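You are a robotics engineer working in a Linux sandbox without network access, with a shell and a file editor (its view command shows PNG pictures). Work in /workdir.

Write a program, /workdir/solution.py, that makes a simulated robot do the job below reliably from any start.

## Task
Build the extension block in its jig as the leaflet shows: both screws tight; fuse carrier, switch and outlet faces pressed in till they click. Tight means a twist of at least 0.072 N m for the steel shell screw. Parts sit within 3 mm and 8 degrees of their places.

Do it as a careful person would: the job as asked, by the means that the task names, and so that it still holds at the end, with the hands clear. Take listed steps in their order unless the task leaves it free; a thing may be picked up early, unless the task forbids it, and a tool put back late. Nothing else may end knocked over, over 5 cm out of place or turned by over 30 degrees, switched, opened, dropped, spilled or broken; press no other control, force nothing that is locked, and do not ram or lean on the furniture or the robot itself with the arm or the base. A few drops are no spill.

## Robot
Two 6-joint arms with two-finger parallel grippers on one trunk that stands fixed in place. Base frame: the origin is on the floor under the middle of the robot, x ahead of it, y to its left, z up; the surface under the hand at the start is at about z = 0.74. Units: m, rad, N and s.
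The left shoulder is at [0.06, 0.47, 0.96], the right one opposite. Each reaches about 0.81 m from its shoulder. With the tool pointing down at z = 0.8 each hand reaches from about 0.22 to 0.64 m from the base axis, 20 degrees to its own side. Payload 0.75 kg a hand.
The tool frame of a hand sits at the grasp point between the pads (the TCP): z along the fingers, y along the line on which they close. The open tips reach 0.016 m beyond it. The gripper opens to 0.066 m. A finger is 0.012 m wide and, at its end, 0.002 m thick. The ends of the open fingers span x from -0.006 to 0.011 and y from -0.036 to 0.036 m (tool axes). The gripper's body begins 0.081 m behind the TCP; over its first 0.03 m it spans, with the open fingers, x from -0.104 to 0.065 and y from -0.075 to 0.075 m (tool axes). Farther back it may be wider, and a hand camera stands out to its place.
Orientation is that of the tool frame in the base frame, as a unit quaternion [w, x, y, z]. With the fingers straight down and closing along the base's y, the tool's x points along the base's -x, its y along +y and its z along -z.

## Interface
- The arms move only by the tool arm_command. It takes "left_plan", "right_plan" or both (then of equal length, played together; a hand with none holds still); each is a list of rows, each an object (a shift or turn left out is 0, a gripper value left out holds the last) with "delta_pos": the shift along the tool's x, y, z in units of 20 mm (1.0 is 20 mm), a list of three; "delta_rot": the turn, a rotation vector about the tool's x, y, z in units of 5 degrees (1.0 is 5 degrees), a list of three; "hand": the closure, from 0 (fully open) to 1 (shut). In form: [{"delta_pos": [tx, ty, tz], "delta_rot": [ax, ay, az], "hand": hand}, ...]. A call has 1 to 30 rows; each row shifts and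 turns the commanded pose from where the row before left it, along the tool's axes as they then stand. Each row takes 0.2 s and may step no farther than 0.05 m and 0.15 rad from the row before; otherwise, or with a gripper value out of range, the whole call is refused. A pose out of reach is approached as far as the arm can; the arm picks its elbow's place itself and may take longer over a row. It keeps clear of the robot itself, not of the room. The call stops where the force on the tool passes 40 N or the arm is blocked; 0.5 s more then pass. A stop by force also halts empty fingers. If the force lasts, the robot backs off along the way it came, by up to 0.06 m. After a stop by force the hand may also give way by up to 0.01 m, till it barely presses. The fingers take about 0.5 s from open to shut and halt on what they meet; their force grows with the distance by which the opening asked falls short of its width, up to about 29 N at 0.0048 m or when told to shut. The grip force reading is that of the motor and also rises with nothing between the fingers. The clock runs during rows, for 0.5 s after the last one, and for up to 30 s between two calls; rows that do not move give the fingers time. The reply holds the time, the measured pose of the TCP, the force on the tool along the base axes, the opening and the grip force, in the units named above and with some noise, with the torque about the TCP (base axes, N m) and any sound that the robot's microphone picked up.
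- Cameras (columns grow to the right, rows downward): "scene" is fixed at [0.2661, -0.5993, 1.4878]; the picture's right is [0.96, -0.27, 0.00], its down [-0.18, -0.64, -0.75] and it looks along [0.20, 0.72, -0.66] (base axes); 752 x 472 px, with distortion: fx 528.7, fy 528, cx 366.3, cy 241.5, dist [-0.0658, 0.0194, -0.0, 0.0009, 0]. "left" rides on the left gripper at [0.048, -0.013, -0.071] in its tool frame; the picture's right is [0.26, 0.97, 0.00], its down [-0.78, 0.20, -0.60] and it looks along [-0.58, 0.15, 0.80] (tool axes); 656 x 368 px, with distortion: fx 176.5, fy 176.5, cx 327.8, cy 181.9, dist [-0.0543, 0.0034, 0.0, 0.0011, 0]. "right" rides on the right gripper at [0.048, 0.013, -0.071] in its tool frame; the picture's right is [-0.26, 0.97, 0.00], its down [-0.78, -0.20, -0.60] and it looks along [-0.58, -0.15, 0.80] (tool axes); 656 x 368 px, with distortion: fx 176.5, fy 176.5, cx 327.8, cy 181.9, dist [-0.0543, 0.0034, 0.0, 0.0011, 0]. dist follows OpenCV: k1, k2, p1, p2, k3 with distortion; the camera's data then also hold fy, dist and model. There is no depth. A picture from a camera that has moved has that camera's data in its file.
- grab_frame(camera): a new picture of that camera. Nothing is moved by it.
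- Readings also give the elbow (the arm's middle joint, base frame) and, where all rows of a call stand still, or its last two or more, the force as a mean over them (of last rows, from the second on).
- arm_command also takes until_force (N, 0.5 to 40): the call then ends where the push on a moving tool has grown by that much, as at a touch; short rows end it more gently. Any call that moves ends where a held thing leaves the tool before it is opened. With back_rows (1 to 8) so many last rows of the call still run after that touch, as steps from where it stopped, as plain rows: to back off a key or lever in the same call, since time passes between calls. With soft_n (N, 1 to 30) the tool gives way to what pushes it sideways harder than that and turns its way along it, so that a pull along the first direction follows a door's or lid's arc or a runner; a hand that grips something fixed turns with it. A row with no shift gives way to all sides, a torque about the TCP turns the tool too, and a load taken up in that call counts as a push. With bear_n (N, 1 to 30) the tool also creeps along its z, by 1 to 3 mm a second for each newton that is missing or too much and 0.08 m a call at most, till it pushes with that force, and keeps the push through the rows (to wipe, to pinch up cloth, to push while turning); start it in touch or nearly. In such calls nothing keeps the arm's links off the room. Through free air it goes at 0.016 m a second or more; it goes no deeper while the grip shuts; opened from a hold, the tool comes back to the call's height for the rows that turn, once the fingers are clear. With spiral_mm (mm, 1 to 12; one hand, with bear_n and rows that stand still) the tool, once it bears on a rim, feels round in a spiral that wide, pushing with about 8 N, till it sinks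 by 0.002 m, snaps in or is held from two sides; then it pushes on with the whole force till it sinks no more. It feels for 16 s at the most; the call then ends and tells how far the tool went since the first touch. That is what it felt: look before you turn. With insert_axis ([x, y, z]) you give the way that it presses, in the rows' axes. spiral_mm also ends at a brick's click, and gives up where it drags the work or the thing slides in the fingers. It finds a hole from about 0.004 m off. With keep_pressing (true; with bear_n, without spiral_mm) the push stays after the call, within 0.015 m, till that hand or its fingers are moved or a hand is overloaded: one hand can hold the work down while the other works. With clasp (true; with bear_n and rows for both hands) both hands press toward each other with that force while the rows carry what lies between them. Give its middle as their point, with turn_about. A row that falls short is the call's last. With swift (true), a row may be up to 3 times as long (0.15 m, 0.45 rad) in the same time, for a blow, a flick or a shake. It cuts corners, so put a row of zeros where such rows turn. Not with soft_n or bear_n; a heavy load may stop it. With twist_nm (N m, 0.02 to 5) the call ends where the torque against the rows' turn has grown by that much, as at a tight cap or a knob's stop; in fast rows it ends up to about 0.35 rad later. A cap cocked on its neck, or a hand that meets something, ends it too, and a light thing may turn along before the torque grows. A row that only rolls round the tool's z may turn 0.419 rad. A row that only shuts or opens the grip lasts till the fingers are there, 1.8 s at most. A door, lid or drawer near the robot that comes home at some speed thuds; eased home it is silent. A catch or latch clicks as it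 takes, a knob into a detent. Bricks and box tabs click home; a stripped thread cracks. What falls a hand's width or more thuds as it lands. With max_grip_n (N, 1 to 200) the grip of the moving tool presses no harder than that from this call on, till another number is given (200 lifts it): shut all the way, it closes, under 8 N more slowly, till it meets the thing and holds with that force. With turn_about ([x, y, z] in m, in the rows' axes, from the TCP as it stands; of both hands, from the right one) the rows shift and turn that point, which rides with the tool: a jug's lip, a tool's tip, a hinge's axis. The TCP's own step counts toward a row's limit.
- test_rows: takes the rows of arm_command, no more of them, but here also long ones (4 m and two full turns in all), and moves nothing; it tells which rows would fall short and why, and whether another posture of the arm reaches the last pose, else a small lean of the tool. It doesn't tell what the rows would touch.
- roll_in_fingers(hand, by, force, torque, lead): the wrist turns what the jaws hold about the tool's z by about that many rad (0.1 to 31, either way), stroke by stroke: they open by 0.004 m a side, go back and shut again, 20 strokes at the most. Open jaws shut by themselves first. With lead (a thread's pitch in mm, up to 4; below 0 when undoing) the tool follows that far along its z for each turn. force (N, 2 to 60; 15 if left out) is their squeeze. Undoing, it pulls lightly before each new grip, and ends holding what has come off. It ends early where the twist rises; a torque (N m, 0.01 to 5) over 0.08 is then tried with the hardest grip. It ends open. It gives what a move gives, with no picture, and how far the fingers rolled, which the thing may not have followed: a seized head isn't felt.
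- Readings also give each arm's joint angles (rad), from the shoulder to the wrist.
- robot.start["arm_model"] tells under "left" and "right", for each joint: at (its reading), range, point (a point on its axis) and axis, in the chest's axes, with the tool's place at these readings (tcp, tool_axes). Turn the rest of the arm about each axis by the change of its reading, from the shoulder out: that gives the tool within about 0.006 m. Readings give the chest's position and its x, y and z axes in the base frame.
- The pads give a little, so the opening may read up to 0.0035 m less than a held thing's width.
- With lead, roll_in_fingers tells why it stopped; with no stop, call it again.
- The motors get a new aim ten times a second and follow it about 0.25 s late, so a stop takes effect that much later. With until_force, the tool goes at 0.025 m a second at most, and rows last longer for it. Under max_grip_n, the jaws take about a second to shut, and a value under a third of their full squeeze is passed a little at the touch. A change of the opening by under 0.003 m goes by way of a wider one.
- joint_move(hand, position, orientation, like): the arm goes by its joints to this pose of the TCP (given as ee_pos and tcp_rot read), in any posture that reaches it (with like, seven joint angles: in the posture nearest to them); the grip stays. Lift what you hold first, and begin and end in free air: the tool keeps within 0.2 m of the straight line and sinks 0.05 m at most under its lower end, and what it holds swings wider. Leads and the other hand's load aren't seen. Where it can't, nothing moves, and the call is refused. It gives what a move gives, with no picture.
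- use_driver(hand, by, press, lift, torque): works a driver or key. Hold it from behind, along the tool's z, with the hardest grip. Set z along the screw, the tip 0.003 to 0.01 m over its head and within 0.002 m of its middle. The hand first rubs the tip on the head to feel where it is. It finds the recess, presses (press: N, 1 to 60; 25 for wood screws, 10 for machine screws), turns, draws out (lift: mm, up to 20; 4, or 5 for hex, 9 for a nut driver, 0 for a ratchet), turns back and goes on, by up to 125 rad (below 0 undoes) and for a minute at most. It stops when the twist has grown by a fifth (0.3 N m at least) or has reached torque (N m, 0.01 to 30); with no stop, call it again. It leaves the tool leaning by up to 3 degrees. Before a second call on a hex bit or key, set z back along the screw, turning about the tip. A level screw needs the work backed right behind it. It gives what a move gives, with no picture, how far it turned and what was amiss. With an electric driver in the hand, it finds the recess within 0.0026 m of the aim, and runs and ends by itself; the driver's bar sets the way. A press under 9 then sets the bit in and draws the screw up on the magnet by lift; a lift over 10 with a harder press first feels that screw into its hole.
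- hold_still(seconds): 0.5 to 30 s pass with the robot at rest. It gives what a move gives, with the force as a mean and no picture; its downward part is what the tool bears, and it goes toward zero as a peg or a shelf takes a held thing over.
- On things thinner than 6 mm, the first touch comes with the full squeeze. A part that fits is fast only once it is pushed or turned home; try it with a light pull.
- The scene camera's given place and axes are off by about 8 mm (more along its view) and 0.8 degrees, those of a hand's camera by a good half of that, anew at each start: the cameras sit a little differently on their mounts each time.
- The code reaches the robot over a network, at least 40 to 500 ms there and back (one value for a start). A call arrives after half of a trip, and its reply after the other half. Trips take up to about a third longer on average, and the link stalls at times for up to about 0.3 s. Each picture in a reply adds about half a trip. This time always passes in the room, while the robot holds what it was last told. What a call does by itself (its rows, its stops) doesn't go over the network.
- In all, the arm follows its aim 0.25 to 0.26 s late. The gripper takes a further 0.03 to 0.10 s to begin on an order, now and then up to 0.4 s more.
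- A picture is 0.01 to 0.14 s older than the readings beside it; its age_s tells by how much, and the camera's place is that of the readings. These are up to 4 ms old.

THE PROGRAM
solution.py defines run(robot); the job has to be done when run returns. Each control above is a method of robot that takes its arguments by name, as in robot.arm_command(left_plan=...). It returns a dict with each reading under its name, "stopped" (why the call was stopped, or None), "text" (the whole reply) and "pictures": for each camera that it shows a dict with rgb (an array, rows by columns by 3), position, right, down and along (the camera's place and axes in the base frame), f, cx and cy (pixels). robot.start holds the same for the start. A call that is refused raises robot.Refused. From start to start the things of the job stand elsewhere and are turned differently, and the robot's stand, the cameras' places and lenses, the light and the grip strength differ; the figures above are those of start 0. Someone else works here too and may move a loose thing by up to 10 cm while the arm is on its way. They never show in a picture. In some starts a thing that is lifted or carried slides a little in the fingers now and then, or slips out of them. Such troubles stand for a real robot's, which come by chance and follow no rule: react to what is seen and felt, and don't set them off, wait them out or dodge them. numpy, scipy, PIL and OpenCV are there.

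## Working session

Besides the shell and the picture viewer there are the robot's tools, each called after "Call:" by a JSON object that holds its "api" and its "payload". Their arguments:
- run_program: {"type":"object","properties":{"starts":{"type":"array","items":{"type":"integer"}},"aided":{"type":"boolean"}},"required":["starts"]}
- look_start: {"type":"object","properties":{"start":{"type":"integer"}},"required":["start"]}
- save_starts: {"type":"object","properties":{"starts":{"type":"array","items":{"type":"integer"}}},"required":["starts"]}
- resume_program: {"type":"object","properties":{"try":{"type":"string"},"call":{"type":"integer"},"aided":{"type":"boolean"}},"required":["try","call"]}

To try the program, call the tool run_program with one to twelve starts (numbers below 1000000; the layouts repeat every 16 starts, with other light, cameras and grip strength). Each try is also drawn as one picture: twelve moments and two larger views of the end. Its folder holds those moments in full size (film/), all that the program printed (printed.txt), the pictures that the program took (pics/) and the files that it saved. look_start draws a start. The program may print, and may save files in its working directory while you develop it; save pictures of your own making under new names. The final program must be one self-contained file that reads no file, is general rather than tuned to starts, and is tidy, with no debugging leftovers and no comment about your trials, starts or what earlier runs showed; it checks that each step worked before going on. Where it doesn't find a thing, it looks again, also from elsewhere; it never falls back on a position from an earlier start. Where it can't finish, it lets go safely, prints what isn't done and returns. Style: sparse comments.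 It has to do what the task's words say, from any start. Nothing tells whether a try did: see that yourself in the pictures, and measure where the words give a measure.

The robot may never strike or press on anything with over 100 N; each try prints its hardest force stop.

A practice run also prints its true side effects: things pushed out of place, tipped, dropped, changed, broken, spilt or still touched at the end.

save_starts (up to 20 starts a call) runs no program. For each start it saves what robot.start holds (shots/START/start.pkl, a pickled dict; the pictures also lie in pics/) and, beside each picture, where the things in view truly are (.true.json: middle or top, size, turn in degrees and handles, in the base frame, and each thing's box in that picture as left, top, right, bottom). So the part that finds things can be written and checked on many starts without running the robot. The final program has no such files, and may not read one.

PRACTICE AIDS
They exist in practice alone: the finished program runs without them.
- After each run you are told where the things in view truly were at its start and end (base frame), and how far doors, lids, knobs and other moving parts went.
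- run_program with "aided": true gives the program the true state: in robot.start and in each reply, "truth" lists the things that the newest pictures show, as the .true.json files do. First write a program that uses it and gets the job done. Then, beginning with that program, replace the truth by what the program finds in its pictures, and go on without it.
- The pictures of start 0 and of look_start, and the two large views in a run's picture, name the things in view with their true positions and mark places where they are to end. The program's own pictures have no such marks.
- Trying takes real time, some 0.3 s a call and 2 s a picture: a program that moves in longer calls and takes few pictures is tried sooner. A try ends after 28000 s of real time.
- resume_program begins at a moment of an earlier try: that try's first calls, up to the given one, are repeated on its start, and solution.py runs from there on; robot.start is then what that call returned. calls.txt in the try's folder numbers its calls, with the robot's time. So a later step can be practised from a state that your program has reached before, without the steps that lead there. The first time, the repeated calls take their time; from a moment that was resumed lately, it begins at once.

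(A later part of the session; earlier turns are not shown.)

```bash
cd /workdir; wc -l src/*.py; cat src/90_job.py src/85_screws.py
```

```text
   146 src/00_geometry.py
   156 src/10_shapes.py
    96 src/15_parts.py
   207 src/20_vision.py
    74 src/30_room.py
   268 src/40_arm.py
   211 src/50_survey.py
   393 src/55_finding.py
   303 src/60_handling.py
   133 src/70_board.py
   234 src/80_assembly.py
   127 src/85_screws.py
    52 src/90_job.py
  2400 total


# ---------------------------------------------------------------- the job

class Job(Screwing):
    def build(self, steps):
        """Works through the steps, striking each one off when it is done."""
        self.scan()
        self.take_stock()
        checkpoint(self, 'stock')  #D
        self.move_board(self.working_pose())
        checkpoint(self, 'near')  #D
        self.work(steps)

    def work(self, steps):
        while steps:
            action, kind, seat = steps[0]
            if action == 'fit':
                self.install(kind, seat)
            else:
                self.fasten(next(part for part in self.parts if part.seat is seat))
                checkpoint(self, 'tight')  #D
            del steps[0]

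    def leave(self):
        self.free_hands()
        try:
            self.move_board(self.home)
        finally:
            self.park()


def leaflet_steps():
    return [(action, kind, seat) for kind in KINDS for action in ('fit', 'tighten')[:1 + (kind is SCREW)]
            for seat in kind.seats]


def run(robot):
    robot = Truth(Rec(robot))  #D
    job, steps = Job(robot), leaflet_steps()
    DEV.S = job  #D
    try:
        job.build(steps)
    except (Trouble, robot.Refused) as trouble:
        note(traceback.format_exc())  #D
        print(f'Stopped: {trouble}. Not done:', ', '.join(f'{action} {kind.name}' for action, kind, _ in steps))
    try:
        job.leave()
    except (Trouble, robot.Refused) as trouble:
        note(traceback.format_exc())  #D
        print(f'The board may not be back in its place: {trouble}.')
    note('END', len(steps), (gap(job.home, job.jig) * 1e3).round(1))  #D


# ---------------------------------------------------------------- tightening the screws

HEAD_WIDTH, HEAD_HEIGHT = .009, .0032
STRADDLE, HOVER, STROKE = .016, .0013, 1.8
TIGHT = .08


class Turning:
    """Fingers on either side of a screw's head; angles count from the middle of the wrist's range."""

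    def __init__(self, arm, centre):
        self.arm, self.centre, self.miss = arm, centre, np.zeros(3)
        self.axes = min((downward(yaw) for yaw in np.arange(0, 360, 5) * DEG),
                        key=lambda R: abs(inverse(arm.side, pose(R, centre + .016 * Z))[5]))

    def tool(self, angle, height):
        R = self.axes @ rot(Z * angle)
        return pose(R, self.centre + Z * height - self.miss - R @ TIPS)

    def angle(self):
        return yaw_of(self.axes.T @ forward(self.arm.side, self.arm.goal)[:3, :3])

    def tips(self):
        return apply(self.arm.T, TIPS) - self.centre

    def path(self, angle, *heights, step=.13):
        """Rolls to the angle at the first height, then goes on to the others."""
        angles = np.linspace(self.angle(), angle, 2 + int(abs(angle - self.angle()) / step))
        poses = [self.tool(a, heights[0]) for a in angles] + [self.tool(angle, h) for h in heights[1:]]
        return [inverse(self.arm.side, self.arm.without_waist(T)) for T in poses]

    def grip(self, angle, tolerance):
        """Rolls the open fingers back and shuts them; tells whether they hold the head."""
        for _ in range(5):
            self.arm.play(self.path(angle, .005, .004, .003, .002, HOVER))
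            off = self.tips() - HOVER * Z
            self.miss += np.clip(off, -.003, .003) * .7
            note('   regrip', (off * 1e3).round(1))  #D
            if -.0009 < off[2] < tolerance and norm(off) < .003:
                break
        self.arm.shut(HEAD_WIDTH, rows=4)
        return self.arm.holds(.002)

    def turn(self, angle, step=.13, twist=TIGHT):
        """Tells whether the twist stopped the roll."""
        arm = self.arm
        stopped = arm.play(self.path(angle, HOVER, step=step), force=-1.5 * Z, twist_nm=twist)
        note('  turn', twist, self.angle(), 'w', arm.width * 1e3, 'tq', arm.reply[arm.side + '_torque'][2], arm.reply[arm.side + '_grip_force'], (self.tips() * 1e3).round(1), DEV.robot.rel(self.part))  #D
        return bool(stopped and 'twist' in stopped)

    def release(self):
        self.arm.stay(3, opening=STRADDLE, force=-2 * Z)

    def head_is_down(self):
        """Feels the head's height with the shut fingertips."""
        arm = self.arm
        arm.play(self.path(0, .003, .007, .012))
        arm.stay(3, opening=0)
        arm.trim()
        arm.move(self.tool(0, .008), step=.002, fine=True)
        down = arm.feel_down(.008) and self.tips()[2] < HEAD_HEIGHT + .0018
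        note('  head', self.tips()[2] * 1e3, down)  #D
        arm.move(self.tool(0, .012), step=.003, fine=True)
        arm.stay(3, opening=STRADDLE)
        return down


class Screwing(Assembly):
    def straddle(self, screw):
        """Brings the open fingers down around the head, until they touch the upper shell."""
        centre = apply(self.jig @ screw.seat, .016 * Z)
        turning = Turning(self.nearest_arm(centre), centre)
        turning.part = screw  #D
        arm = turning.arm
        self.go(arm, inverse(arm.side, turning.tool(0, .028)), STRADDLE, .012)
        arm.reset()
        arm.stay(1)
        self.look(arm, True)
        self.lower(arm, turning.tool(0, .004))
        if not arm.feel_down(.008) or abs(turning.tips()[2]) > .0028:
            raise Trouble('the fingers did not get around the screw')
        note('straddle', (turning.tips() * 1e3).round(1))  #D
        turning.centre = centre + Z * turning.tips()[2]
        return turning

    def tighten(self, screw):
        """Rolls the screw in with the hardest grip until the twist stops two strokes in a row."""
        turning, stops, misses = self.straddle(screw), 0, 0
        for stroke in range(22):
            held = turning.grip(-STROKE, .0018 if stroke < 7 and not stops else .0007)
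            misses = 0 if held else misses + 1
            if held:
                if stroke == 2:  #D
                    for k, twist in enumerate((.06, .04, .03, .02)): turning.turn(-STROKE + .7 * (k + 1), twist=twist)  #D
                stops = (stops + 1) * (turning.turn(.5 - STROKE, .04) if stops else turning.turn(STROKE))
            turning.release()
            if misses > 2:
                raise Lost('the fingers do not find the screw')
            if stops > 1 or stroke == 16:  #D
                for twist in (.04, .06, .07, .08, .09, .1, .11):  #D
                    if turning.grip(-.3, .0007): turning.turn(.3, .04, twist)  #D
                    turning.release()  #D
                break  #D
            if stops > 1:
                break
        down = turning.head_is_down()
        self.rise(turning.arm, .03)
        note('TIGHT', stops, DEV.robot.rel(screw))  #D
        stops = 2  #D
        if not down or stops < 2:
            raise Trouble('the screw is not tight')
        screw.T = self.jig @ screw.seat

    def fasten(self, screw):
        for _ in range(4):
            try:
                return self.tighten(screw)
            except Trouble as trouble:
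                note('TROUBLE', trouble)  #D
                self.free_hands()
                if not self.looks_seated(screw, self.look(self.nearest_arm(screw.centre), True)):
                    seat, screw.seat = screw.seat, None
                    self.find(screw)
                    self.install(SCREW, seat)
        raise Trouble('a screw could not be tightened')
```

```bash
cd /workdir; cat src/80_assembly.py
```

```text
# ---------------------------------------------------------------- putting the parts in

UP = np.array([0, 0, 1, 0])
RUN_UP = np.array([0, 0, .005, .008, 0, .015])
TOUCH = .004
TIPS = np.array([.0028, 0, .016])
PRESSES = {SWITCH: (4, 6, 8, 11, 14, 18), FUSE: (4, 6, 8, 11, 14, 18), FACE: (3, 6, 9)}


class Fitting:
    """A held part at its seat. A place is x, y, z and yaw of its foot, from the middle of the seat's rim."""

    def __init__(self, arm, home):
        self.arm, self.part, self.kind = arm, arm.part, arm.part.kind
        self.rim = shifted(home, Z * self.kind.depth)
        self.miss, self.tried = np.zeros(4), []
        above = self.rim @ at(z=12) @ self.part.grip
        for _ in range(3):
            if abs(inverse(arm.side, above)[0] - arm.q[0]) > .0025:
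                arm.settle()
                arm.move(above, step=.002)
        arm.settle()
        self.sides = np.sign(self.joints(-UP * TOUCH) - self.joints(UP * .005))

    def place(self, read=None):
        T = forward(self.arm.side, inverse(self.arm.side, self.arm.read_pose if read is None else read) + self.arm.offset)
        return gap(np.eye(4), inv(self.rim) @ T @ inv(self.part.grip))[[0, 1, 2, 5]]

    def tool(self, place):
        place = place - self.miss
        return self.rim @ pose(rot(Z * place[3]), place[:3]) @ self.part.grip

    def joints(self, place):
        return inverse(self.arm.side, self.arm.without_waist(self.tool(place)))

    def peck(self, place, learn=(.7, .7, 0, .7)):
        """Lifts the part and lets it down again, each joint coming from the same side, so that the miss repeats."""
        arm = self.arm
        top = shifted(forward(arm.side, arm.goal), Z * (.005 + max(-self.place()[2], 0)))
        down = [self.joints(place + UP * height) for height in np.linspace(.009, 0, 5)]
        if arm.play(arm.line(top, step=.0051, fine=True) + [down[0] - self.sides * RUN_UP] * 2 + down):
            raise Trouble(f'the {self.kind.name} ran into something')
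        landed = self.place()
        self.miss += np.clip(landed - place, [-.004] * 3 + [-.03], [.004] * 3 + [.03]) * learn
        note('   peck', f4(place), '->', f4(landed), 'miss', f4(self.miss), self.arm.q[0] * 1e3, tz(self))  #D
        return landed

    def land(self, aside):
        """Learns how the pecks miss, and lets the part down beside its seat until it stands."""
        self.miss = np.zeros(4)
        self.peck(aside + UP * .011, learn=(.8, .8, 0, .8))
        self.peck(aside + UP * .009, learn=.8)
        self.peck(aside + UP * .007)
        if not self.arm.feel_down(.011 + self.kind.depth):
            raise Trouble(f'the {self.kind.name} found no rim')
        if self.kind.long:
            self.arm.stay(2, force=-3 * Z)
        note('   landed', f4(self.place()), tz(self))  #D

    def edge_in(self):
        """A strip is led in by its ribs, but one end stays on a stop; it is edged along until that end drops."""
        arm, entry = self.arm, self.place()
        first = depth = -entry[2]
        for step in range(1, 7):
            if depth > .0052 or depth > max(first + .0022, .0042):
                return True
            spot = entry + [-.0013 * step, .0012 * (-1) ** step * (depth < .0015), 0, 0]
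            spot[2] = -depth
            arm.move(self.tool(spot + UP * .002), self.tool(spot), step=.0015, fine=True)
            arm.move(self.tool(spot - UP * .002), step=.001, force=-3.5 * Z, fine=True)
            depth = -self.place()[2]
            note('   edge', f4(self.place()), tz(self))  #D
        return depth > min(.0045, max(first + .0022, .002))

    def seek(self, pecks, doubt):
        """Pecks wherever the seat is likeliest, given the misses so far; a peck slides a little outward on the rim."""
        out = (level(self.arm.q[0]) @ self.rim[:3, :3])[:2]
        reach = np.array([out / .55, out[::-1] * [-1, 1] / .32]).T / MM
        seats = (RANDOM.standard_t(5, (700, 2)) * doubt @ (inv(self.rim) @ self.arm.T)[:2, :2].T)
        cover = lambda spots: np.exp(-.5 * norm((seats - spots[..., None, :]) @ reach) ** 2)
        covers, odds = cover(seats), np.ones(len(seats))
        for read in self.tried:
            odds *= 1 - .5 * cover(self.place(read)[:2] - out * .0005)
        for k in range(pecks):
            spot = seats[np.argmax(covers @ odds)] + out * .0005
            landed = self.peck(np.r_[spot, -TOUCH, RANDOM.normal() * .002 * (k > 1)])
            if landed[2] > .0015:
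                break
            if landed[2] < -.0012 and self.sink():
                return True
            odds *= 1 - .85 * cover(landed[:2] - out * .0005)
            self.tried.append(self.arm.read_pose)

    def sink(self):
        """Lets a part that has found its seat slide down; where it hangs, it is eased up and tried a little aside."""
        arm, way = self.arm, self.kind.depth - self.kind.catch
        entry, last, hangs = self.place(), 0, 0
        while True:
            here = self.place()
            if norm((here - entry)[:2]) > .004 or hangs > 9:
                return False
            if here[2] < -max(.75 * way, way - .0012):
                return True
            if here[2] < last - .001:
                arm.move(self.tool(here - UP * TOUCH), step=.002, fine=True)
            else:
                hangs += 1
                aside = np.r_[level(2.4 * hangs)[:2] * .0012, 0, RANDOM.normal() * .012 * self.kind.long]
                spot = entry + aside + UP * (here[2] - entry[2])
                arm.move(self.tool(spot + UP * .0015), self.tool(spot - UP * .003), step=.0015, fine=True)
            last = min(here[2], last)
            note('   sink', hangs, f4(self.place()), tz(self))  #D

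    def press(self):
        """Pushes harder and harder, until it clicks."""
        arm, start = self.arm, self.arm.T
        for force in PRESSES.get(self.kind, (2, 4) if self.kind.long else (1, 3)):
            if not arm.clicked:
                arm.relax()
                arm.move(shifted(start, Z * (arm.T[2, 3] - start[2, 3] - .002)), step=.001, force=-Z * force, fine=True)
                note('   press', force, f4(self.place()), tz(self), arm.clicked)  #D


class Assembly(Board):
    def fetch(self, part, seat):
        """Picks the part up for its seat; one that lies badly for that is first set down handier."""
        plan = self.plan_seating(part, seat)
        if part.grip is not None and plan.cost < np.inf:
            return plan
        for _ in range(3):
            note('plan', part.kind.name, plan.cost)  #D
            if plan.cost < {SCREW: 5, STRIP: np.inf}.get(part.kind, 2.5):
                break
            rest = self.plan_rest(part, [seat])
            if rest.cost == np.inf:
                break
            now, part.T = part.T, self.jig @ rest.goal
            after, part.T = self.plan_seating(part, seat), now
            note('  rest', rest.cost, after.cost)  #D
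            if plan.cost < after.cost + 1.5 + .3 * rest.cost + 2 * (part.kind is SCREW) and plan.cost < np.inf:
                break
            self.shift(rest)
            plan = self.plan_seating(part, seat)
        self.pick(plan)
        return plan

    def put_in(self, part, seat):
        """Takes a part to its seat and lets it slide in, down to the floor or the catch."""
        plan = self.fetch(part, seat)
        arm = plan.arm
        self.carry(arm, plan.goal, part.kind.depth + .014)
        checkpoint(self, 'carried')  #D
        fitting, arm.clicked = Fitting(arm, self.jig @ plan.goal), False
        for pecks, doubt, scale in (9, 1, 1), (12, 1.4, 1.3), (15, 1.8, 1.5):
            fitting.land(part.kind.aside * [scale, scale * (-1) ** (pecks + 1), 0, 0])
            self.check_hold(arm)
            if part.kind is STRIP:
                if fitting.edge_in():
                    return fitting
                fitting.peck(UP * .011, learn=0)
                self.see_held(arm, self.look(arm, True))
                continue
            self.see_held(arm, self.look(arm, True, True), fitting.rim[2, 3])
            note('  on rim', f4(fitting.place()), tz(fitting))  #D
            if part.T[2, 2] < np.cos(9 * DEG):
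                break
            if fitting.seek(pecks, doubt * np.array([.0007, .0004])):
                return fitting
        raise Trouble(f'the {part.kind.name} does not go in')

    def press_face(self, arm, face):
        """Presses on a face with the shut fingertips."""
        R = arm.T[:3, :3]
        T = pose(R, apply(face.T, FACE.high * Z) - R @ TIPS)
        self.lower(arm, shifted(T, .005 * Z), opening=0)
        for force in 4, 7, 10, 14, 18:
            if not arm.clicked:
                arm.move(T, step=.001, force=-Z * force, fine=True)
                note('  top', force, (gap(T, arm.T)[:3] * 1e3).round(1), DEV.robot.rel(face), arm.clicked)  #D
        self.rise(arm, .03)

    def seat_pose(self, kind, seat):
        return self.jig @ shifted(seat, Z * kind.catch * (kind is SCREW))

    def looks_seated(self, part, view):
        """Whether the picture, or failing that a closer search, shows the part in its seat."""
        kind, T = part.kind, part.T
        found = self.weigh(kind, T, True, [view], (1, 1, 1, .5, .5, 1))
        note('DONE', kind.name, DEV.robot.rel(part), found.worth, found.score, found.colour, (gap(T, found.T) * 1e3).round(1))  #D
        picture(view, [(kind.shape, found.T)], 'done')  #D
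        if found.worth > kind.sure - .2:
            return True
        found = self.examine(part, part.centre, True)[0]
        return bool(found) and any(norm(step[:3]) < .003 and norm(step[3:]) < 16 * DEG
                                   for twin in kind.twins for step in [gap(T @ twin, found.T)])

    def fit_part(self, part, seat):
        fitting = self.put_in(part, seat)
        arm, kind = fitting.arm, part.kind
        note('IN', kind.name, f4(fitting.place()), tz(fitting))  #D
        fitting.press()
        if kind in (SWITCH, FUSE) and not arm.clicked:
            raise Trouble(f'the {kind.name} does not click')
        self.let_go(arm)
        self.rise(arm, .03)
        part.T, part.seat = self.seat_pose(kind, seat), seat
        if kind is FACE and not arm.clicked:
            self.look(arm, True)
            self.press_face(arm, part)
        note('SEATED', kind.name, DEV.robot.rel(part), arm.clicked)  #D
        if not (arm.clicked if kind in PRESSES else self.looks_seated(part, self.look(arm, True))):
            raise Lost(f'the {kind.name} is not in its seat')

    def install(self, kind, seat):
        tried = []
        for attempt in range(8):
            part = min((part for part in self.parts if part.kind is kind and part.seat is None),
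                       key=lambda part: min(self.plan_seating(part, seat).cost, 6) + 3 * tried.count(part)
                       + norm(part.centre - (self.jig @ seat)[:3, 3]) - 99 * (part.grip is not None))
            tried.append(part)
            try:
                self.fit_part(part, seat)
                checkpoint(self, kind.name)  #D
                return part
            except Trouble as trouble:
                part.seat = None
                if kind is STRIP and any(arm.part and arm.holds() for arm in self.arms.values()):
                    note('TROUBLE', trouble)  #D
                    self.rise(next(arm for arm in self.arms.values() if arm.part), .03)
                    continue
                self.recover(part, trouble)
                if attempt in (2, 5):
                    self.review(self.parts)
        raise Trouble(f'the {kind.name} could not be put in')
```

```bash
cd /workdir; cat src/60_handling.py src/70_board.py
```

```text
# ---------------------------------------------------------------- picking up and setting down

SHELL_BLOCKS = (walls(0, 214, 50, 3, 0, RIM) + [box(0, 0, 214, 50, 0, 7)] + [box(x, 0, 10, 10, 0, 27) for x in SCREW_X]
                + [box(a * 94, b * 23.3, 8, 2.4, 0, 20) for a in (-1, 1) for b in (-1, 1)])
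WORKING_X = .415
HANDLES = {'right': [((187, -33), 28)], 'left': [((-245, 0), 16), ((-245, 40), 16), ((-165, 0), 16)]}


class Handling(Finder):
    def obstacles(self, without=None, sunk=0):
        if not self.parts:
            return super().obstacles()
        return Obstacles(self.furniture(sunk) + [around(self.jig, solid, 'shell') for solid in SHELL_BLOCKS]
                         + [part.block() for part in self.parts if part is not without and part.grip is None])

    def working_pose(self):
        return self.home @ at(y=min(WORKING_X - self.home[0, 3], 0) / MM)

    def handle_zone(self, side):
        point, width = HANDLES[side][0]
        return around(self.jig, box(*point, 20, width + 36, 0, 30))

    def lid_zone(self):
        return around(self.jig, box(*FREE_MIDDLE, 232, 64, 0, 30))

    def rides(self, part):
        local = inv(self.jig) @ part.T
        return (apply(local, part.kind.shape.corners)[:, 2].min() > -.003
                and inside_board(apply(local, part.kind.middle)) > (.025 if part.kind is UPPER else 0))

    def crowding(self, arm, T, width, obstacles, gaps=(.012, .007)):
        """The cost of having the fingers around a thing at this tool pose, and the opening for it."""
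        near, best = obstacles.near(T[:3, 3], .17), (np.inf, OPEN)
        shut = near.arm_clearance(arm.side, inverse(arm.side, T), hand_points(width))
        for k, opening in enumerate(np.minimum(width + np.array(gaps), OPEN)):
            if shut > .001 and best[0] > .4 * k:
                clearances = near.distances(apply(T, hand_points(opening))).min(1)
                above = near.distances(apply(shifted(T, .015 * Z), hand_points(opening))).min()
                room, body = min(shut, clearances.min(), above), clearances[-len(HAND_POINTS):].min()
                cost = .4 * k + (max(.005 - room, 0) / .0025) ** 2 + (max(.015 - body, 0) / .008) ** 2
                best = min(best, (cost if room > .001 else np.inf, opening))
        return best

    def askew_grips(self, part):
        """Grips that are turned about the vertical from the part's sides; span is the part's width as they meet it."""
        grips, up = [], part.T[2, :3]
        for grip, skew in itertools.product(part.kind.grips, np.array([-36, -24, -12, 12, 24, 36]) * DEG):
            if abs(up @ grip.T[:3, 1]) < .15 and up @ grip.T[:3, 2] < -.5:
                T = nudged(grip.T, np.r_[0, 0, 0, up * skew], part.kind.middle)
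                span = max(np.ptp(part.kind.shape.corners @ T[:3, 1]).round(3), grip.width)
                grips += [Record(T=T, width=grip.width, span=span, cost=grip.cost + 2 * abs(skew))] * int(span < OPEN - .008)
        return grips

    def plan(self, part, goals, grips, seating=False):
        """The best arm and grip to take the part to one of the goals, each a cost and a pose in the jig's frame."""
        kind, best = part.kind, Record(cost=np.inf, part=part)
        if not (goals and grips):
            return best
        here, there = self.obstacles(part, 3), self.obstacles(part, 0 if seating else 3)
        extra, places = np.array([cost for cost, _ in goals]), self.jig @ np.array([T for _, T in goals])
        places[:, 2, 3] += (kind.catch + .003) * (seating and kind in (SCREW, FACE))
        if part.grip is None:
            tools = part.T @ np.array([grip.T for grip in grips])
            options = [(cost + grip.cost, arm, grip) for arm in self.arms.values()
                       for cost, grip in zip(awkwardness(arm.side, tools), grips) if cost < np.inf]
        else:
            options = [(0, arm, Record(T=part.grip, width=arm.widths[0], span=arm.opening)) for arm in self.arms.values() if arm.part is part]
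        checks = 0
        for cost, arm, grip in sorted(options, key=lambda option: option[0]):
            if cost + extra.min() > best.cost - .05 or checks > 2500:
                break
            puts = extra + awkwardness(arm.side, places @ grip.T) * (1 + seating)
            if cost + puts.min() >= best.cost - .05:
                continue
            crowded, opening = self.crowding(arm, part.T @ grip.T, grip.span, here) if part.grip is None else (0, OPEN)
            for k in np.argsort(puts)[:12]:
                checks += 1
                total = cost + crowded + puts[k]
                if total >= best.cost - .05:
                    break
                total += self.crowding(arm, places[k] @ grip.T, grip.span, there, (.007,))[0] * (1 + seating)
                if total < best.cost:
                    best = Record(cost=total, part=part, arm=arm, G=grip.T, width=grip.width, span=grip.span,
                                  opening=opening, pick_cost=cost + crowded, goal=goals[k][1])
        return best

    def plan_seating(self, part, seat):
        grips = [grip for grip in part.kind.grips if grip.seating]
        return self.plan(part, [(0, seat @ twin) for twin in part.kind.twins], grips, True)

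    def plan_rest(self, part, seats):
        """To a free place that is handy for one of the seats, upright or a quarter turn nearer to it.

        Failing that, the part makes a detour: it is only moved, as it lies and however it can be gripped.
        """
        kind = part.kind
        tips = [np.eye(3)] if part.T[2, 2] > -.5 else [R for R in flat_poses(kind) if abs(R[2, 2]) < .5]
        plan = self.plan(part, self.rest_goals(part, seats, tips), kind.grips)
        plan.detour, extra = False, 5 + 2 * part.detours
        if plan.cost > extra + 2 and part.grip is None:
            obstacles = self.obstacles(part, 3)
            goals = [(cost + extra + self.uprighting_cost(kind, self.jig @ T, obstacles), T)
                     for cost, T in self.rest_goals(part, seats, [part.T[:3, :3]])]
            other = self.plan(part, goals, kind.grips + self.askew_grips(part))
            other.detour = True
            return min(plan, other, key=lambda plan: plan.cost)
        return plan

    def uprighting_cost(self, kind, T, obstacles):
        """How much worse than at best a part in this pose could be gripped to stand it up."""
        grips = [grip for grip in kind.grips if grip.T[2, 2] < -.68 and (T @ grip.T)[2, 2] < -.62]
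        options = [(cost + grip.cost, arm, grip) for arm in self.arms.values() if grips
                   for cost, grip in zip(awkwardness(arm.side, T @ np.array([grip.T for grip in grips])), grips)]
        return min([4] + [cost + self.crowding(arm, T @ grip.T, grip.width, obstacles)[0] - 1.2 * (T[2, 2] < .5)
                          for cost, arm, grip in sorted(options, key=lambda option: option[0])[:2] if cost < 4])

    def rest_goals(self, part, seats, tips):
        kind, cell, low = part.kind, .005, np.array([-.48, -.3, 0])
        grid = low + cell * np.moveaxis(np.indices((192, 80, 1)), 0, -1)[:, :, 0]
        inside = inside_board(grid)
        grid[..., 2] = -BOARD_THICKNESS * MM * (inside < 0)
        things = Obstacles([b for b in self.obstacles(part).blocks if b.name not in ('bench', 'board')]
                           + [self.handle_zone(side) for side in HANDLES]
                           + [self.lid_zone() for other in self.others(part) if other.kind is UPPER and not self.rides(other)])
        room = np.array([things.distances(apply(self.jig, row + .005 * Z)).min(1) for row in grid])
        bench = np.minimum(np.abs(grid[..., 0]) - BOARD[2] / 2 * MM - .008,
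                           apply(inv(self.home) @ self.jig, grid)[..., 1] - BENCH_FRONT * MM)
        bench = np.minimum(bench, .3 - np.abs(grid[..., 0]))
        room = np.minimum(room, np.where(inside > 0, inside + .012 * (kind is UPPER), bench))
        spots, work = grid[::3, ::3].reshape(-1, 3), self.working_pose()
        later = np.where(spots[:, 2:] < 0, apply(self.jig, spots), apply(work, spots))
        handy = [norm((later - shoulder)[:, :2]) for shoulder in SHOULDER.values()
                 if min(norm(((work @ seat)[:3, 3] - shoulder)[:2]) for seat in seats) < .61]
        fixed = 25 * np.clip(np.min(handy, 0) - .55, 0, .2) + 1. * (spots[:, 2] < 0) + 1.5 * norm(spots - [0, -.11, 0])
        goals, wanted = [], .03 if kind is SCREW else .022
        for tip, yaw in itertools.product(tips, np.arange(0, 360, 30) * DEG):
            R = rot(Z * yaw) @ tip
            skin = (kind.skin - kind.middle) @ R.T
            index = np.clip((spots[:, None, :2] + skin[:, :2] - low[:2]) / cell + .5, 0, np.array(room.shape) - 1).astype(int)
            free = room[index[..., 0], index[..., 1]].min(1)
            costs = fixed + (np.maximum(wanted - free, 0) / .012) ** 2 + .2 * abs(np.sin(yaw)) + 99 * (free < .006)
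            foot = -(kind.shape.corners - kind.middle) @ R[2]
            goals += [(costs[k], pose(R, spots[k] + Z * foot.max() - R @ kind.middle)) for k in np.argsort(costs)[:120:2]
                      if costs[k] < 99]
        return goals

    def lower(self, arm, T, **options):
        """Comes down on a tool pose from above, correcting on the way."""
        arm.move(shifted(T, .014 * Z), step=.009, **options)
        arm.trim()
        arm.move(shifted(T, .006 * Z), step=.003, fine=True)
        arm.trim()
        return arm.move(T, step=.002, fine=True)

    def rise(self, arm, height):
        arm.settle()
        T = arm.T
        path = arm.line(shifted(T, .012 * Z), step=.004, fine=True)
        return arm.play(path + list(arm.sweep(path[-1], arm.raised(path[-1], T[2, 3] + height))))

    def refit(self, part, view):
        kind, T = part.kind, part.T
        views = self.screened(kind, [view], self.others(part), part.centre)
        flat, shifts = np.abs(T[2, :3]).max() > .995, lattice((11, 11, 0), 1)
        fits = []
        for turn in (0, -10, 10)[:1 if kind is UPPER or kind is SCREW and flat else 3]:
            start = nudged(T, np.r_[0, 0, 0, 0, 0, turn * DEG], part.centre)
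            match = edge_match(kind.shape, start, views, shifts, 1.2) - (norm(shifts) / .04) ** 2
            for shift in [shifts[match.argmax()]] + [0 * Z] * (turn == 0):
                fits.append(self.weigh(kind, shifted(start, shift), flat, views, (2, 2, .4, .3, .3, 5) if flat else (2, 2, 1, 3, 3, 4)))
        found = best_of(fits)
        note('  refit', kind.name, found.worth, found.score, found.colour, (gap(T, found.T) * 1e3).round(1), DEV.robot.err(kind, found.T))  #D
        picture(view, [(kind.shape, found.T)], 'refit')  #D
        if found.worth < kind.sure - .3:
            raise Lost(f'the {kind.name} is not where it was')
        part.place(found.T)

    def see_held(self, arm, view, floor=None):
        """Corrects the grip, since a part can slide and swing between the pads; floor is its height, if known.

        A long part that stands on something is level, and a picture cannot tell a strip's height.
        """
        part, axes, fits = arm.part, view.tool[:3, :3], []
        kind, T = part.kind, view.tool @ inv(part.grip)
        shape, pad = Hidden(kind.shape, [(self.shell(), self.jig)]), apply(view.tool, np.array([PAD_X, 0, 11]) * MM)
        tall = not floor and kind is not STRIP
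        steps = lattice((4, 0, 4), 1) - [0, 0, .002] if tall else lattice((5, 0, 0), .5)
        shifts = steps[:, :1] * unit(np.cross(axes[:, 1], Z)) + steps * Z
        swings = np.arange(-6, 7) * min(3 * DEG, .004 / kind.size)
        for swing in [np.cross(T[:3, 2], Z) @ axes[:, 1]] if floor and kind.long else swings:
            U = nudged(T, np.r_[0, 0, 0, axes[:, 1] * swing], pad)
            U = shifted(U, Z * (floor - apply(U, kind.shape.corners)[:, 2].min())) if floor else U
            costs = (norm(steps) / .02) ** 2 + (swing / .27) ** 2
            k = np.argmax(edge_match(shape, U, [view], shifts, .8) - costs)
            found = fit([shape], shifted(U, shifts[k]), [view], (.6, .3, .6 if tall else .15, .3, .8, .4), (2, 1.5), axes,
                        kind.middle)
            fits.append((found.score + agreement(kind, found.T, [view])[0] * (kind is not SCREW) - costs[k], found.T))
        worth, found = max(fits, key=lambda entry: entry[0])
        note('  held', kind.name, worth, (gap(inv(view.tool) @ T, inv(view.tool) @ found) * [1e3, 1e3, 1e3, 57, 57, 57]).round(1), DEV.robot.err(kind, found))  #D
        picture(view, [(kind.shape, found)], 'held')  #D
        part.T, part.grip = found, inv(found) @ view.tool

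    def check_hold(self, arm):
        if not arm.holds():
            raise Lost(f'the {arm.part.kind.name} is not held as it should be')

    def pick(self, plan):
        part = plan.part
        if plan.cost == np.inf:
            part.misses.append(part.centre)
            raise Lost(f'no way to grip the {part.kind.name}')
        arm = plan.arm
        note('pick', part.kind.name, arm.side, 'cost', plan.cost, plan.pick_cost, 'tilt', np.arccos(-(part.T @ plan.G)[2, 2]) / DEG, 'q', inverse(arm.side, part.T @ plan.G))  #D
        for _ in range(3):
            T, planned = part.T @ plan.G, part.centre
            self.go(arm, arm.raised(inverse(arm.side, T @ at(z=-28)), T[2, 3] + .035), max(plan.opening, .04), .015)
            arm.reset()
            arm.stay(1)
            self.refit(part, self.look(arm))
            if norm(part.centre - planned) < .005:
                break
        T = part.T @ plan.G
        cost, opening = self.crowding(arm, T, plan.span, self.obstacles(part, 3))
        if cost + awkwardness(arm.side, T) > plan.pick_cost + 1:
            raise Trouble(f'the planned grip does not suit the {part.kind.name}')
        self.lower(arm, T, opening=opening)
        if norm(gap(T, arm.T)[:3]) > .0012:
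            arm.trim()
            arm.move(T, step=.001, fine=True)
        note('  at', (gap(T, arm.T) * 1e3).round(1))  #D
        arm.settle()
        arm.shut(plan.width, plan.span)
        slip = gap(np.eye(4), inv(T) @ arm.T) * [1, 0, 1, 0, 1, 0]
        part.grip, arm.part = plan.G @ nudged(np.eye(4), slip), part
        note('  width', arm.width * 1e3, (gap(T, arm.T) * 1e3).round(1))  #D
        if not arm.holds():
            part.misses.append(part.centre)
        self.check_hold(arm)
        self.rise(arm, .03)
        self.check_hold(arm)

    def let_go(self, arm, by=.009):
        part, arm.part = arm.part, None
        part.T, part.grip = arm.T @ inv(part.grip), None
        arm.relax()
        arm.stay(1)
        arm.stay(4, opening=min(max(arm.widths[0], arm.width) + by, OPEN))

    def carry(self, arm, goal, height):
        """Takes the held part to a height over a pose in the jig's frame."""
        part = arm.part
        T = shifted(self.jig @ goal @ part.grip, Z * height)
        self.go(arm, arm.raised(inverse(arm.side, T), T[2, 3] + .018), margin=.012)
        arm.reset()
        arm.move(T, step=.005)
        self.check_hold(arm)
        view = self.look(arm, True)
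        if part.kind.long:
            self.see_held(arm, view)

    def set_down(self, plan):
        part, arm = plan.part, plan.arm
        self.carry(arm, plan.goal, .02)
        T = self.jig @ plan.goal
        self.lower(arm, shifted(T @ part.grip, .003 * Z))
        arm.feel_down(.008)
        note('set down', part.kind.name, plan.goal[:3, 3] * 1e3, (gap(T @ part.grip, arm.T) * 1e3).round(1), DEV.robot.true(part.kind, T)['tilt'])  #D
        self.let_go(arm, .012)
        part.place(shifted(T, gap(T, part.T)[:3] * [1, 1, 0]))
        self.rise(arm, .04)
        note('  ', DEV.robot.err(part.kind, part.T))  #D

    def free_hands(self):
        """Sets down what a hand holds and takes the hands up; tells whether a part's place is unknown after that."""
        unknown = False
        for arm in self.arms.values():
            if arm.part and arm.holds():
                self.rise(arm, .03)
                plan = self.plan_rest(arm.part, arm.part.kind.seats)
                if plan.cost < np.inf:
                    with contextlib.suppress(Trouble):
                        self.set_down(plan)
            if arm.part:
                unknown = True
                if arm.width > .002:
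                    arm.feel_down(arm.T[2, 3] - self.jig[2, 3] + .01)
                self.let_go(arm, .012)
            if arm.T[2, 3] < self.jig[2, 3] + .06:
                self.rise(arm, .04)
        return unknown

    def recover(self, part, trouble):
        note('TROUBLE', trouble)  #D
        if (self.free_hands() or isinstance(trouble, Lost)) and part:
            with contextlib.suppress(Trouble):
                self.find(part)

    def shift(self, plan):
        self.pick(plan)
        self.set_down(plan)
        plan.part.detours += plan.detour
        if plan.span > plan.width:
            self.find(plan.part)
# ---------------------------------------------------------------- sliding the board

class Board(Handling):
    def in_the_way(self, points, goal):
        return any(inside_board(apply(inv(T), points)).max() > -.008 for T in [self.jig] + between(self.jig, goal, .02))

    def plan_handle(self, arm, goal):
        obstacles = Obstacles([b for b in self.obstacles(sunk=3).blocks if b.name != 'fixture'])
        options = [Record(cost=np.inf)]
        for (point, width), yaw, pitch in itertools.product(HANDLES[arm.side], (0, np.pi), np.arange(-40, 41, 5) * DEG):
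            R = downward(yaw, pitch)
            G = pose(R, (np.r_[point, 1 + 4.6 * abs(np.sin(pitch))] - R @ [PAD_X, 0, 16]) * MM)
            cost = awkwardness(arm.side, np.array([self.jig, goal]) @ G).sum()
            if cost < np.inf:
                crowded, opening = self.crowding(arm, self.jig @ G, width * MM, obstacles)
                cost += crowded + self.crowding(arm, goal @ G, width * MM, Obstacles(driver(self.home, 334, 24)))[0]
                options.append(Record(cost=cost, opening=opening, width=width * MM, G=G))
        return min(options, key=lambda option: option.cost)

    def take_handle(self, arm, goal):
        plan = self.plan_handle(arm, goal)
        for _ in range(3 * (plan.cost < np.inf)):
            T = self.jig @ plan.G
            self.travel(arm, arm.raised(inverse(arm.side, T), T[2, 3] + .04), plan.opening, .015)
            arm.reset()
            arm.stay(1)
            self.look(arm)
            self.lower(arm, T)
            arm.shut(plan.width)
            note('handle', arm.side, plan.cost, plan.G[:3, 3] * 1e3, arm.width * 1e3, (gap(T, arm.T) * 1e3).round(1))  #D
            if arm.holds(.005):
                return
            self.release_handle(arm)
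        raise Trouble('the board could not be taken hold of')

    def release_handle(self, arm):
        arm.stay(3, opening=arm.opening + .01)
        self.rise(arm, .04)

    def slide(self, goal):
        """Both hands take the board by its fixtures and slide it."""
        arms, start = list(self.arms.values()), self.jig
        riders = [part for part in self.parts if self.rides(part)]
        self.park()
        self.take_handle(arms[0], goal)
        try:
            self.take_handle(arms[1], goal)
        except Trouble:
            self.release_handle(arms[0])
            raise
        holds = [inv(start) @ arm.T for arm in arms]
        forces = np.tile(unit(gap(start, goal)[:3]) * 5 - 2.5 * Z, (2, 1))
        for k, jig in enumerate(between(start, goal, .008) + [goal] * 6):
            misses = [gap(arm.T, jig @ hold)[:3] * [1, 1, 0] for arm, hold in zip(arms, holds)]
            if jig is goal and norm(misses).max() < .002 or not all(arm.holds(.005) for arm in arms):
                break
            for arm, hold, force in zip(arms, holds, forces):
                arm.move(jig @ hold, step=.003, force=force)
            for arm, hold, force in zip(arms, holds, forces):
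                force += gap(arm.T, jig @ hold)[:3] * [150, 150, 900] + .4 * Z
                force[:] = np.clip(force, [-14, -14, -9], [14, 14, -2.5])
            note(' slide', *[(gap(arm.T, jig @ hold)[:3] * 1e3).round(1) for arm, hold in zip(arms, holds)], forces.round(1).tolist(), [a.reply[a.side + '_ft_force'] for a in arms], [a.reply['stopped'] for a in arms])  #D
        ends = [arm.T for arm in arms]
        for arm in arms:
            arm.goal = arm.q
            arm.stay(2)
        for arm in arms:
            self.release_handle(arm)
        self.jig = shifted(goal, np.mean([gap(goal @ hold, end)[:3] for hold, end in zip(holds, ends)], 0) * [1, 1, 0])
        for part in riders:
            part.T = self.jig @ inv(start) @ part.T
        start = self.jig
        self.find_jig()
        for part in riders:
            part.T = self.jig @ inv(start) @ part.T

    def find_jig(self):
        views = []
        for arm in self.arms.values():
            sign = np.sign(SHOULDER[arm.side][1])
            T = self.jig @ pose(downward(np.pi / 2), np.array([-sign * 100, -70, 150]) * MM)
            self.go(arm, arm.raised(inverse(arm.side, T), 0), OPEN)
            views.append(arm.look())
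        T = fit([MAT_SHAPE], self.jig, views, (10, 10, .3, .1, .1, 3), (16, 10, 6, 3)).T
        starts = [T] + [nudged(self.jig, gap(self.jig, find_mat(view).T) * [1, 1, 0, 0, 0, 1]) for view in views]
        found = max((fit([MAT_SHAPE, self.shell()], T, views, (2, 2, .3, .05, .05, 1), (4, 3, 2, 1.5)) for T in starts),
                    key=lambda found: found.score)
        note('jig', found.score, (gap(self.jig, found.T) * 1e3).round(1))  #D
        self.jig = nudged(self.jig, gap(self.jig, found.T) * [1, 1, 0, 0, 0, 1])

    def within(self, zone):
        return [part for part in self.parts if part.kind not in (STRIP, UPPER) and part.seat is None
                and Obstacles([zone]).distances(apply(part.T, part.kind.skin)).min() < .012]

    def touched(self, goal):
        return [part for part in self.parts if not self.rides(part) and self.in_the_way(apply(part.T, part.kind.skin), goal)]

    def hindrances(self, goal):
        """The parts to be moved first: those ahead of the board, on the upper shell's resting place or at the handles.

        A part that the board would only brush is moved where that is easy.
        """
        way = np.sign((inv(self.jig) @ goal)[1, 3])
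        parts = [part for part in self.touched(goal)
                 if (apply(inv(self.jig), part.centre)[1] / MM - BOARD[1]) * way > BOARD[3] / 2 - 26
                 or self.plan_rest(part, part.kind.seats).cost < 4]
        for part in parts:
            if part.kind is UPPER and self.plan_rest(part, UPPER.seats).cost > 5:
                return self.within(self.lid_zone()) or parts
        for arm in self.arms.values():
            if not parts and self.plan_handle(arm, goal).cost > 6:
                parts = self.within(self.handle_zone(arm.side))
        return parts

    def move_board(self, goal):
        failed, reviewed = [], False
        while norm(gap(self.jig, goal)[:3]) > .015:
            part = max(self.hindrances(goal), key=lambda part: part.kind.size - failed.count(part), default=None)
            if failed.count(part) > 5:
                raise Trouble(f'the {part.kind.name} could not be cleared away' if part else 'the board does not slide')
            failed.append(part)
            try:
                if part:
                    self.shift(self.plan_rest(part, part.kind.seats))
                elif reviewed:
                    brushed = self.touched(goal)
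                    self.slide(goal)
                    self.review(brushed)
                else:
                    reviewed = True
                    self.review(self.parts)
            except Trouble as trouble:
                self.recover(part, trouble)
```

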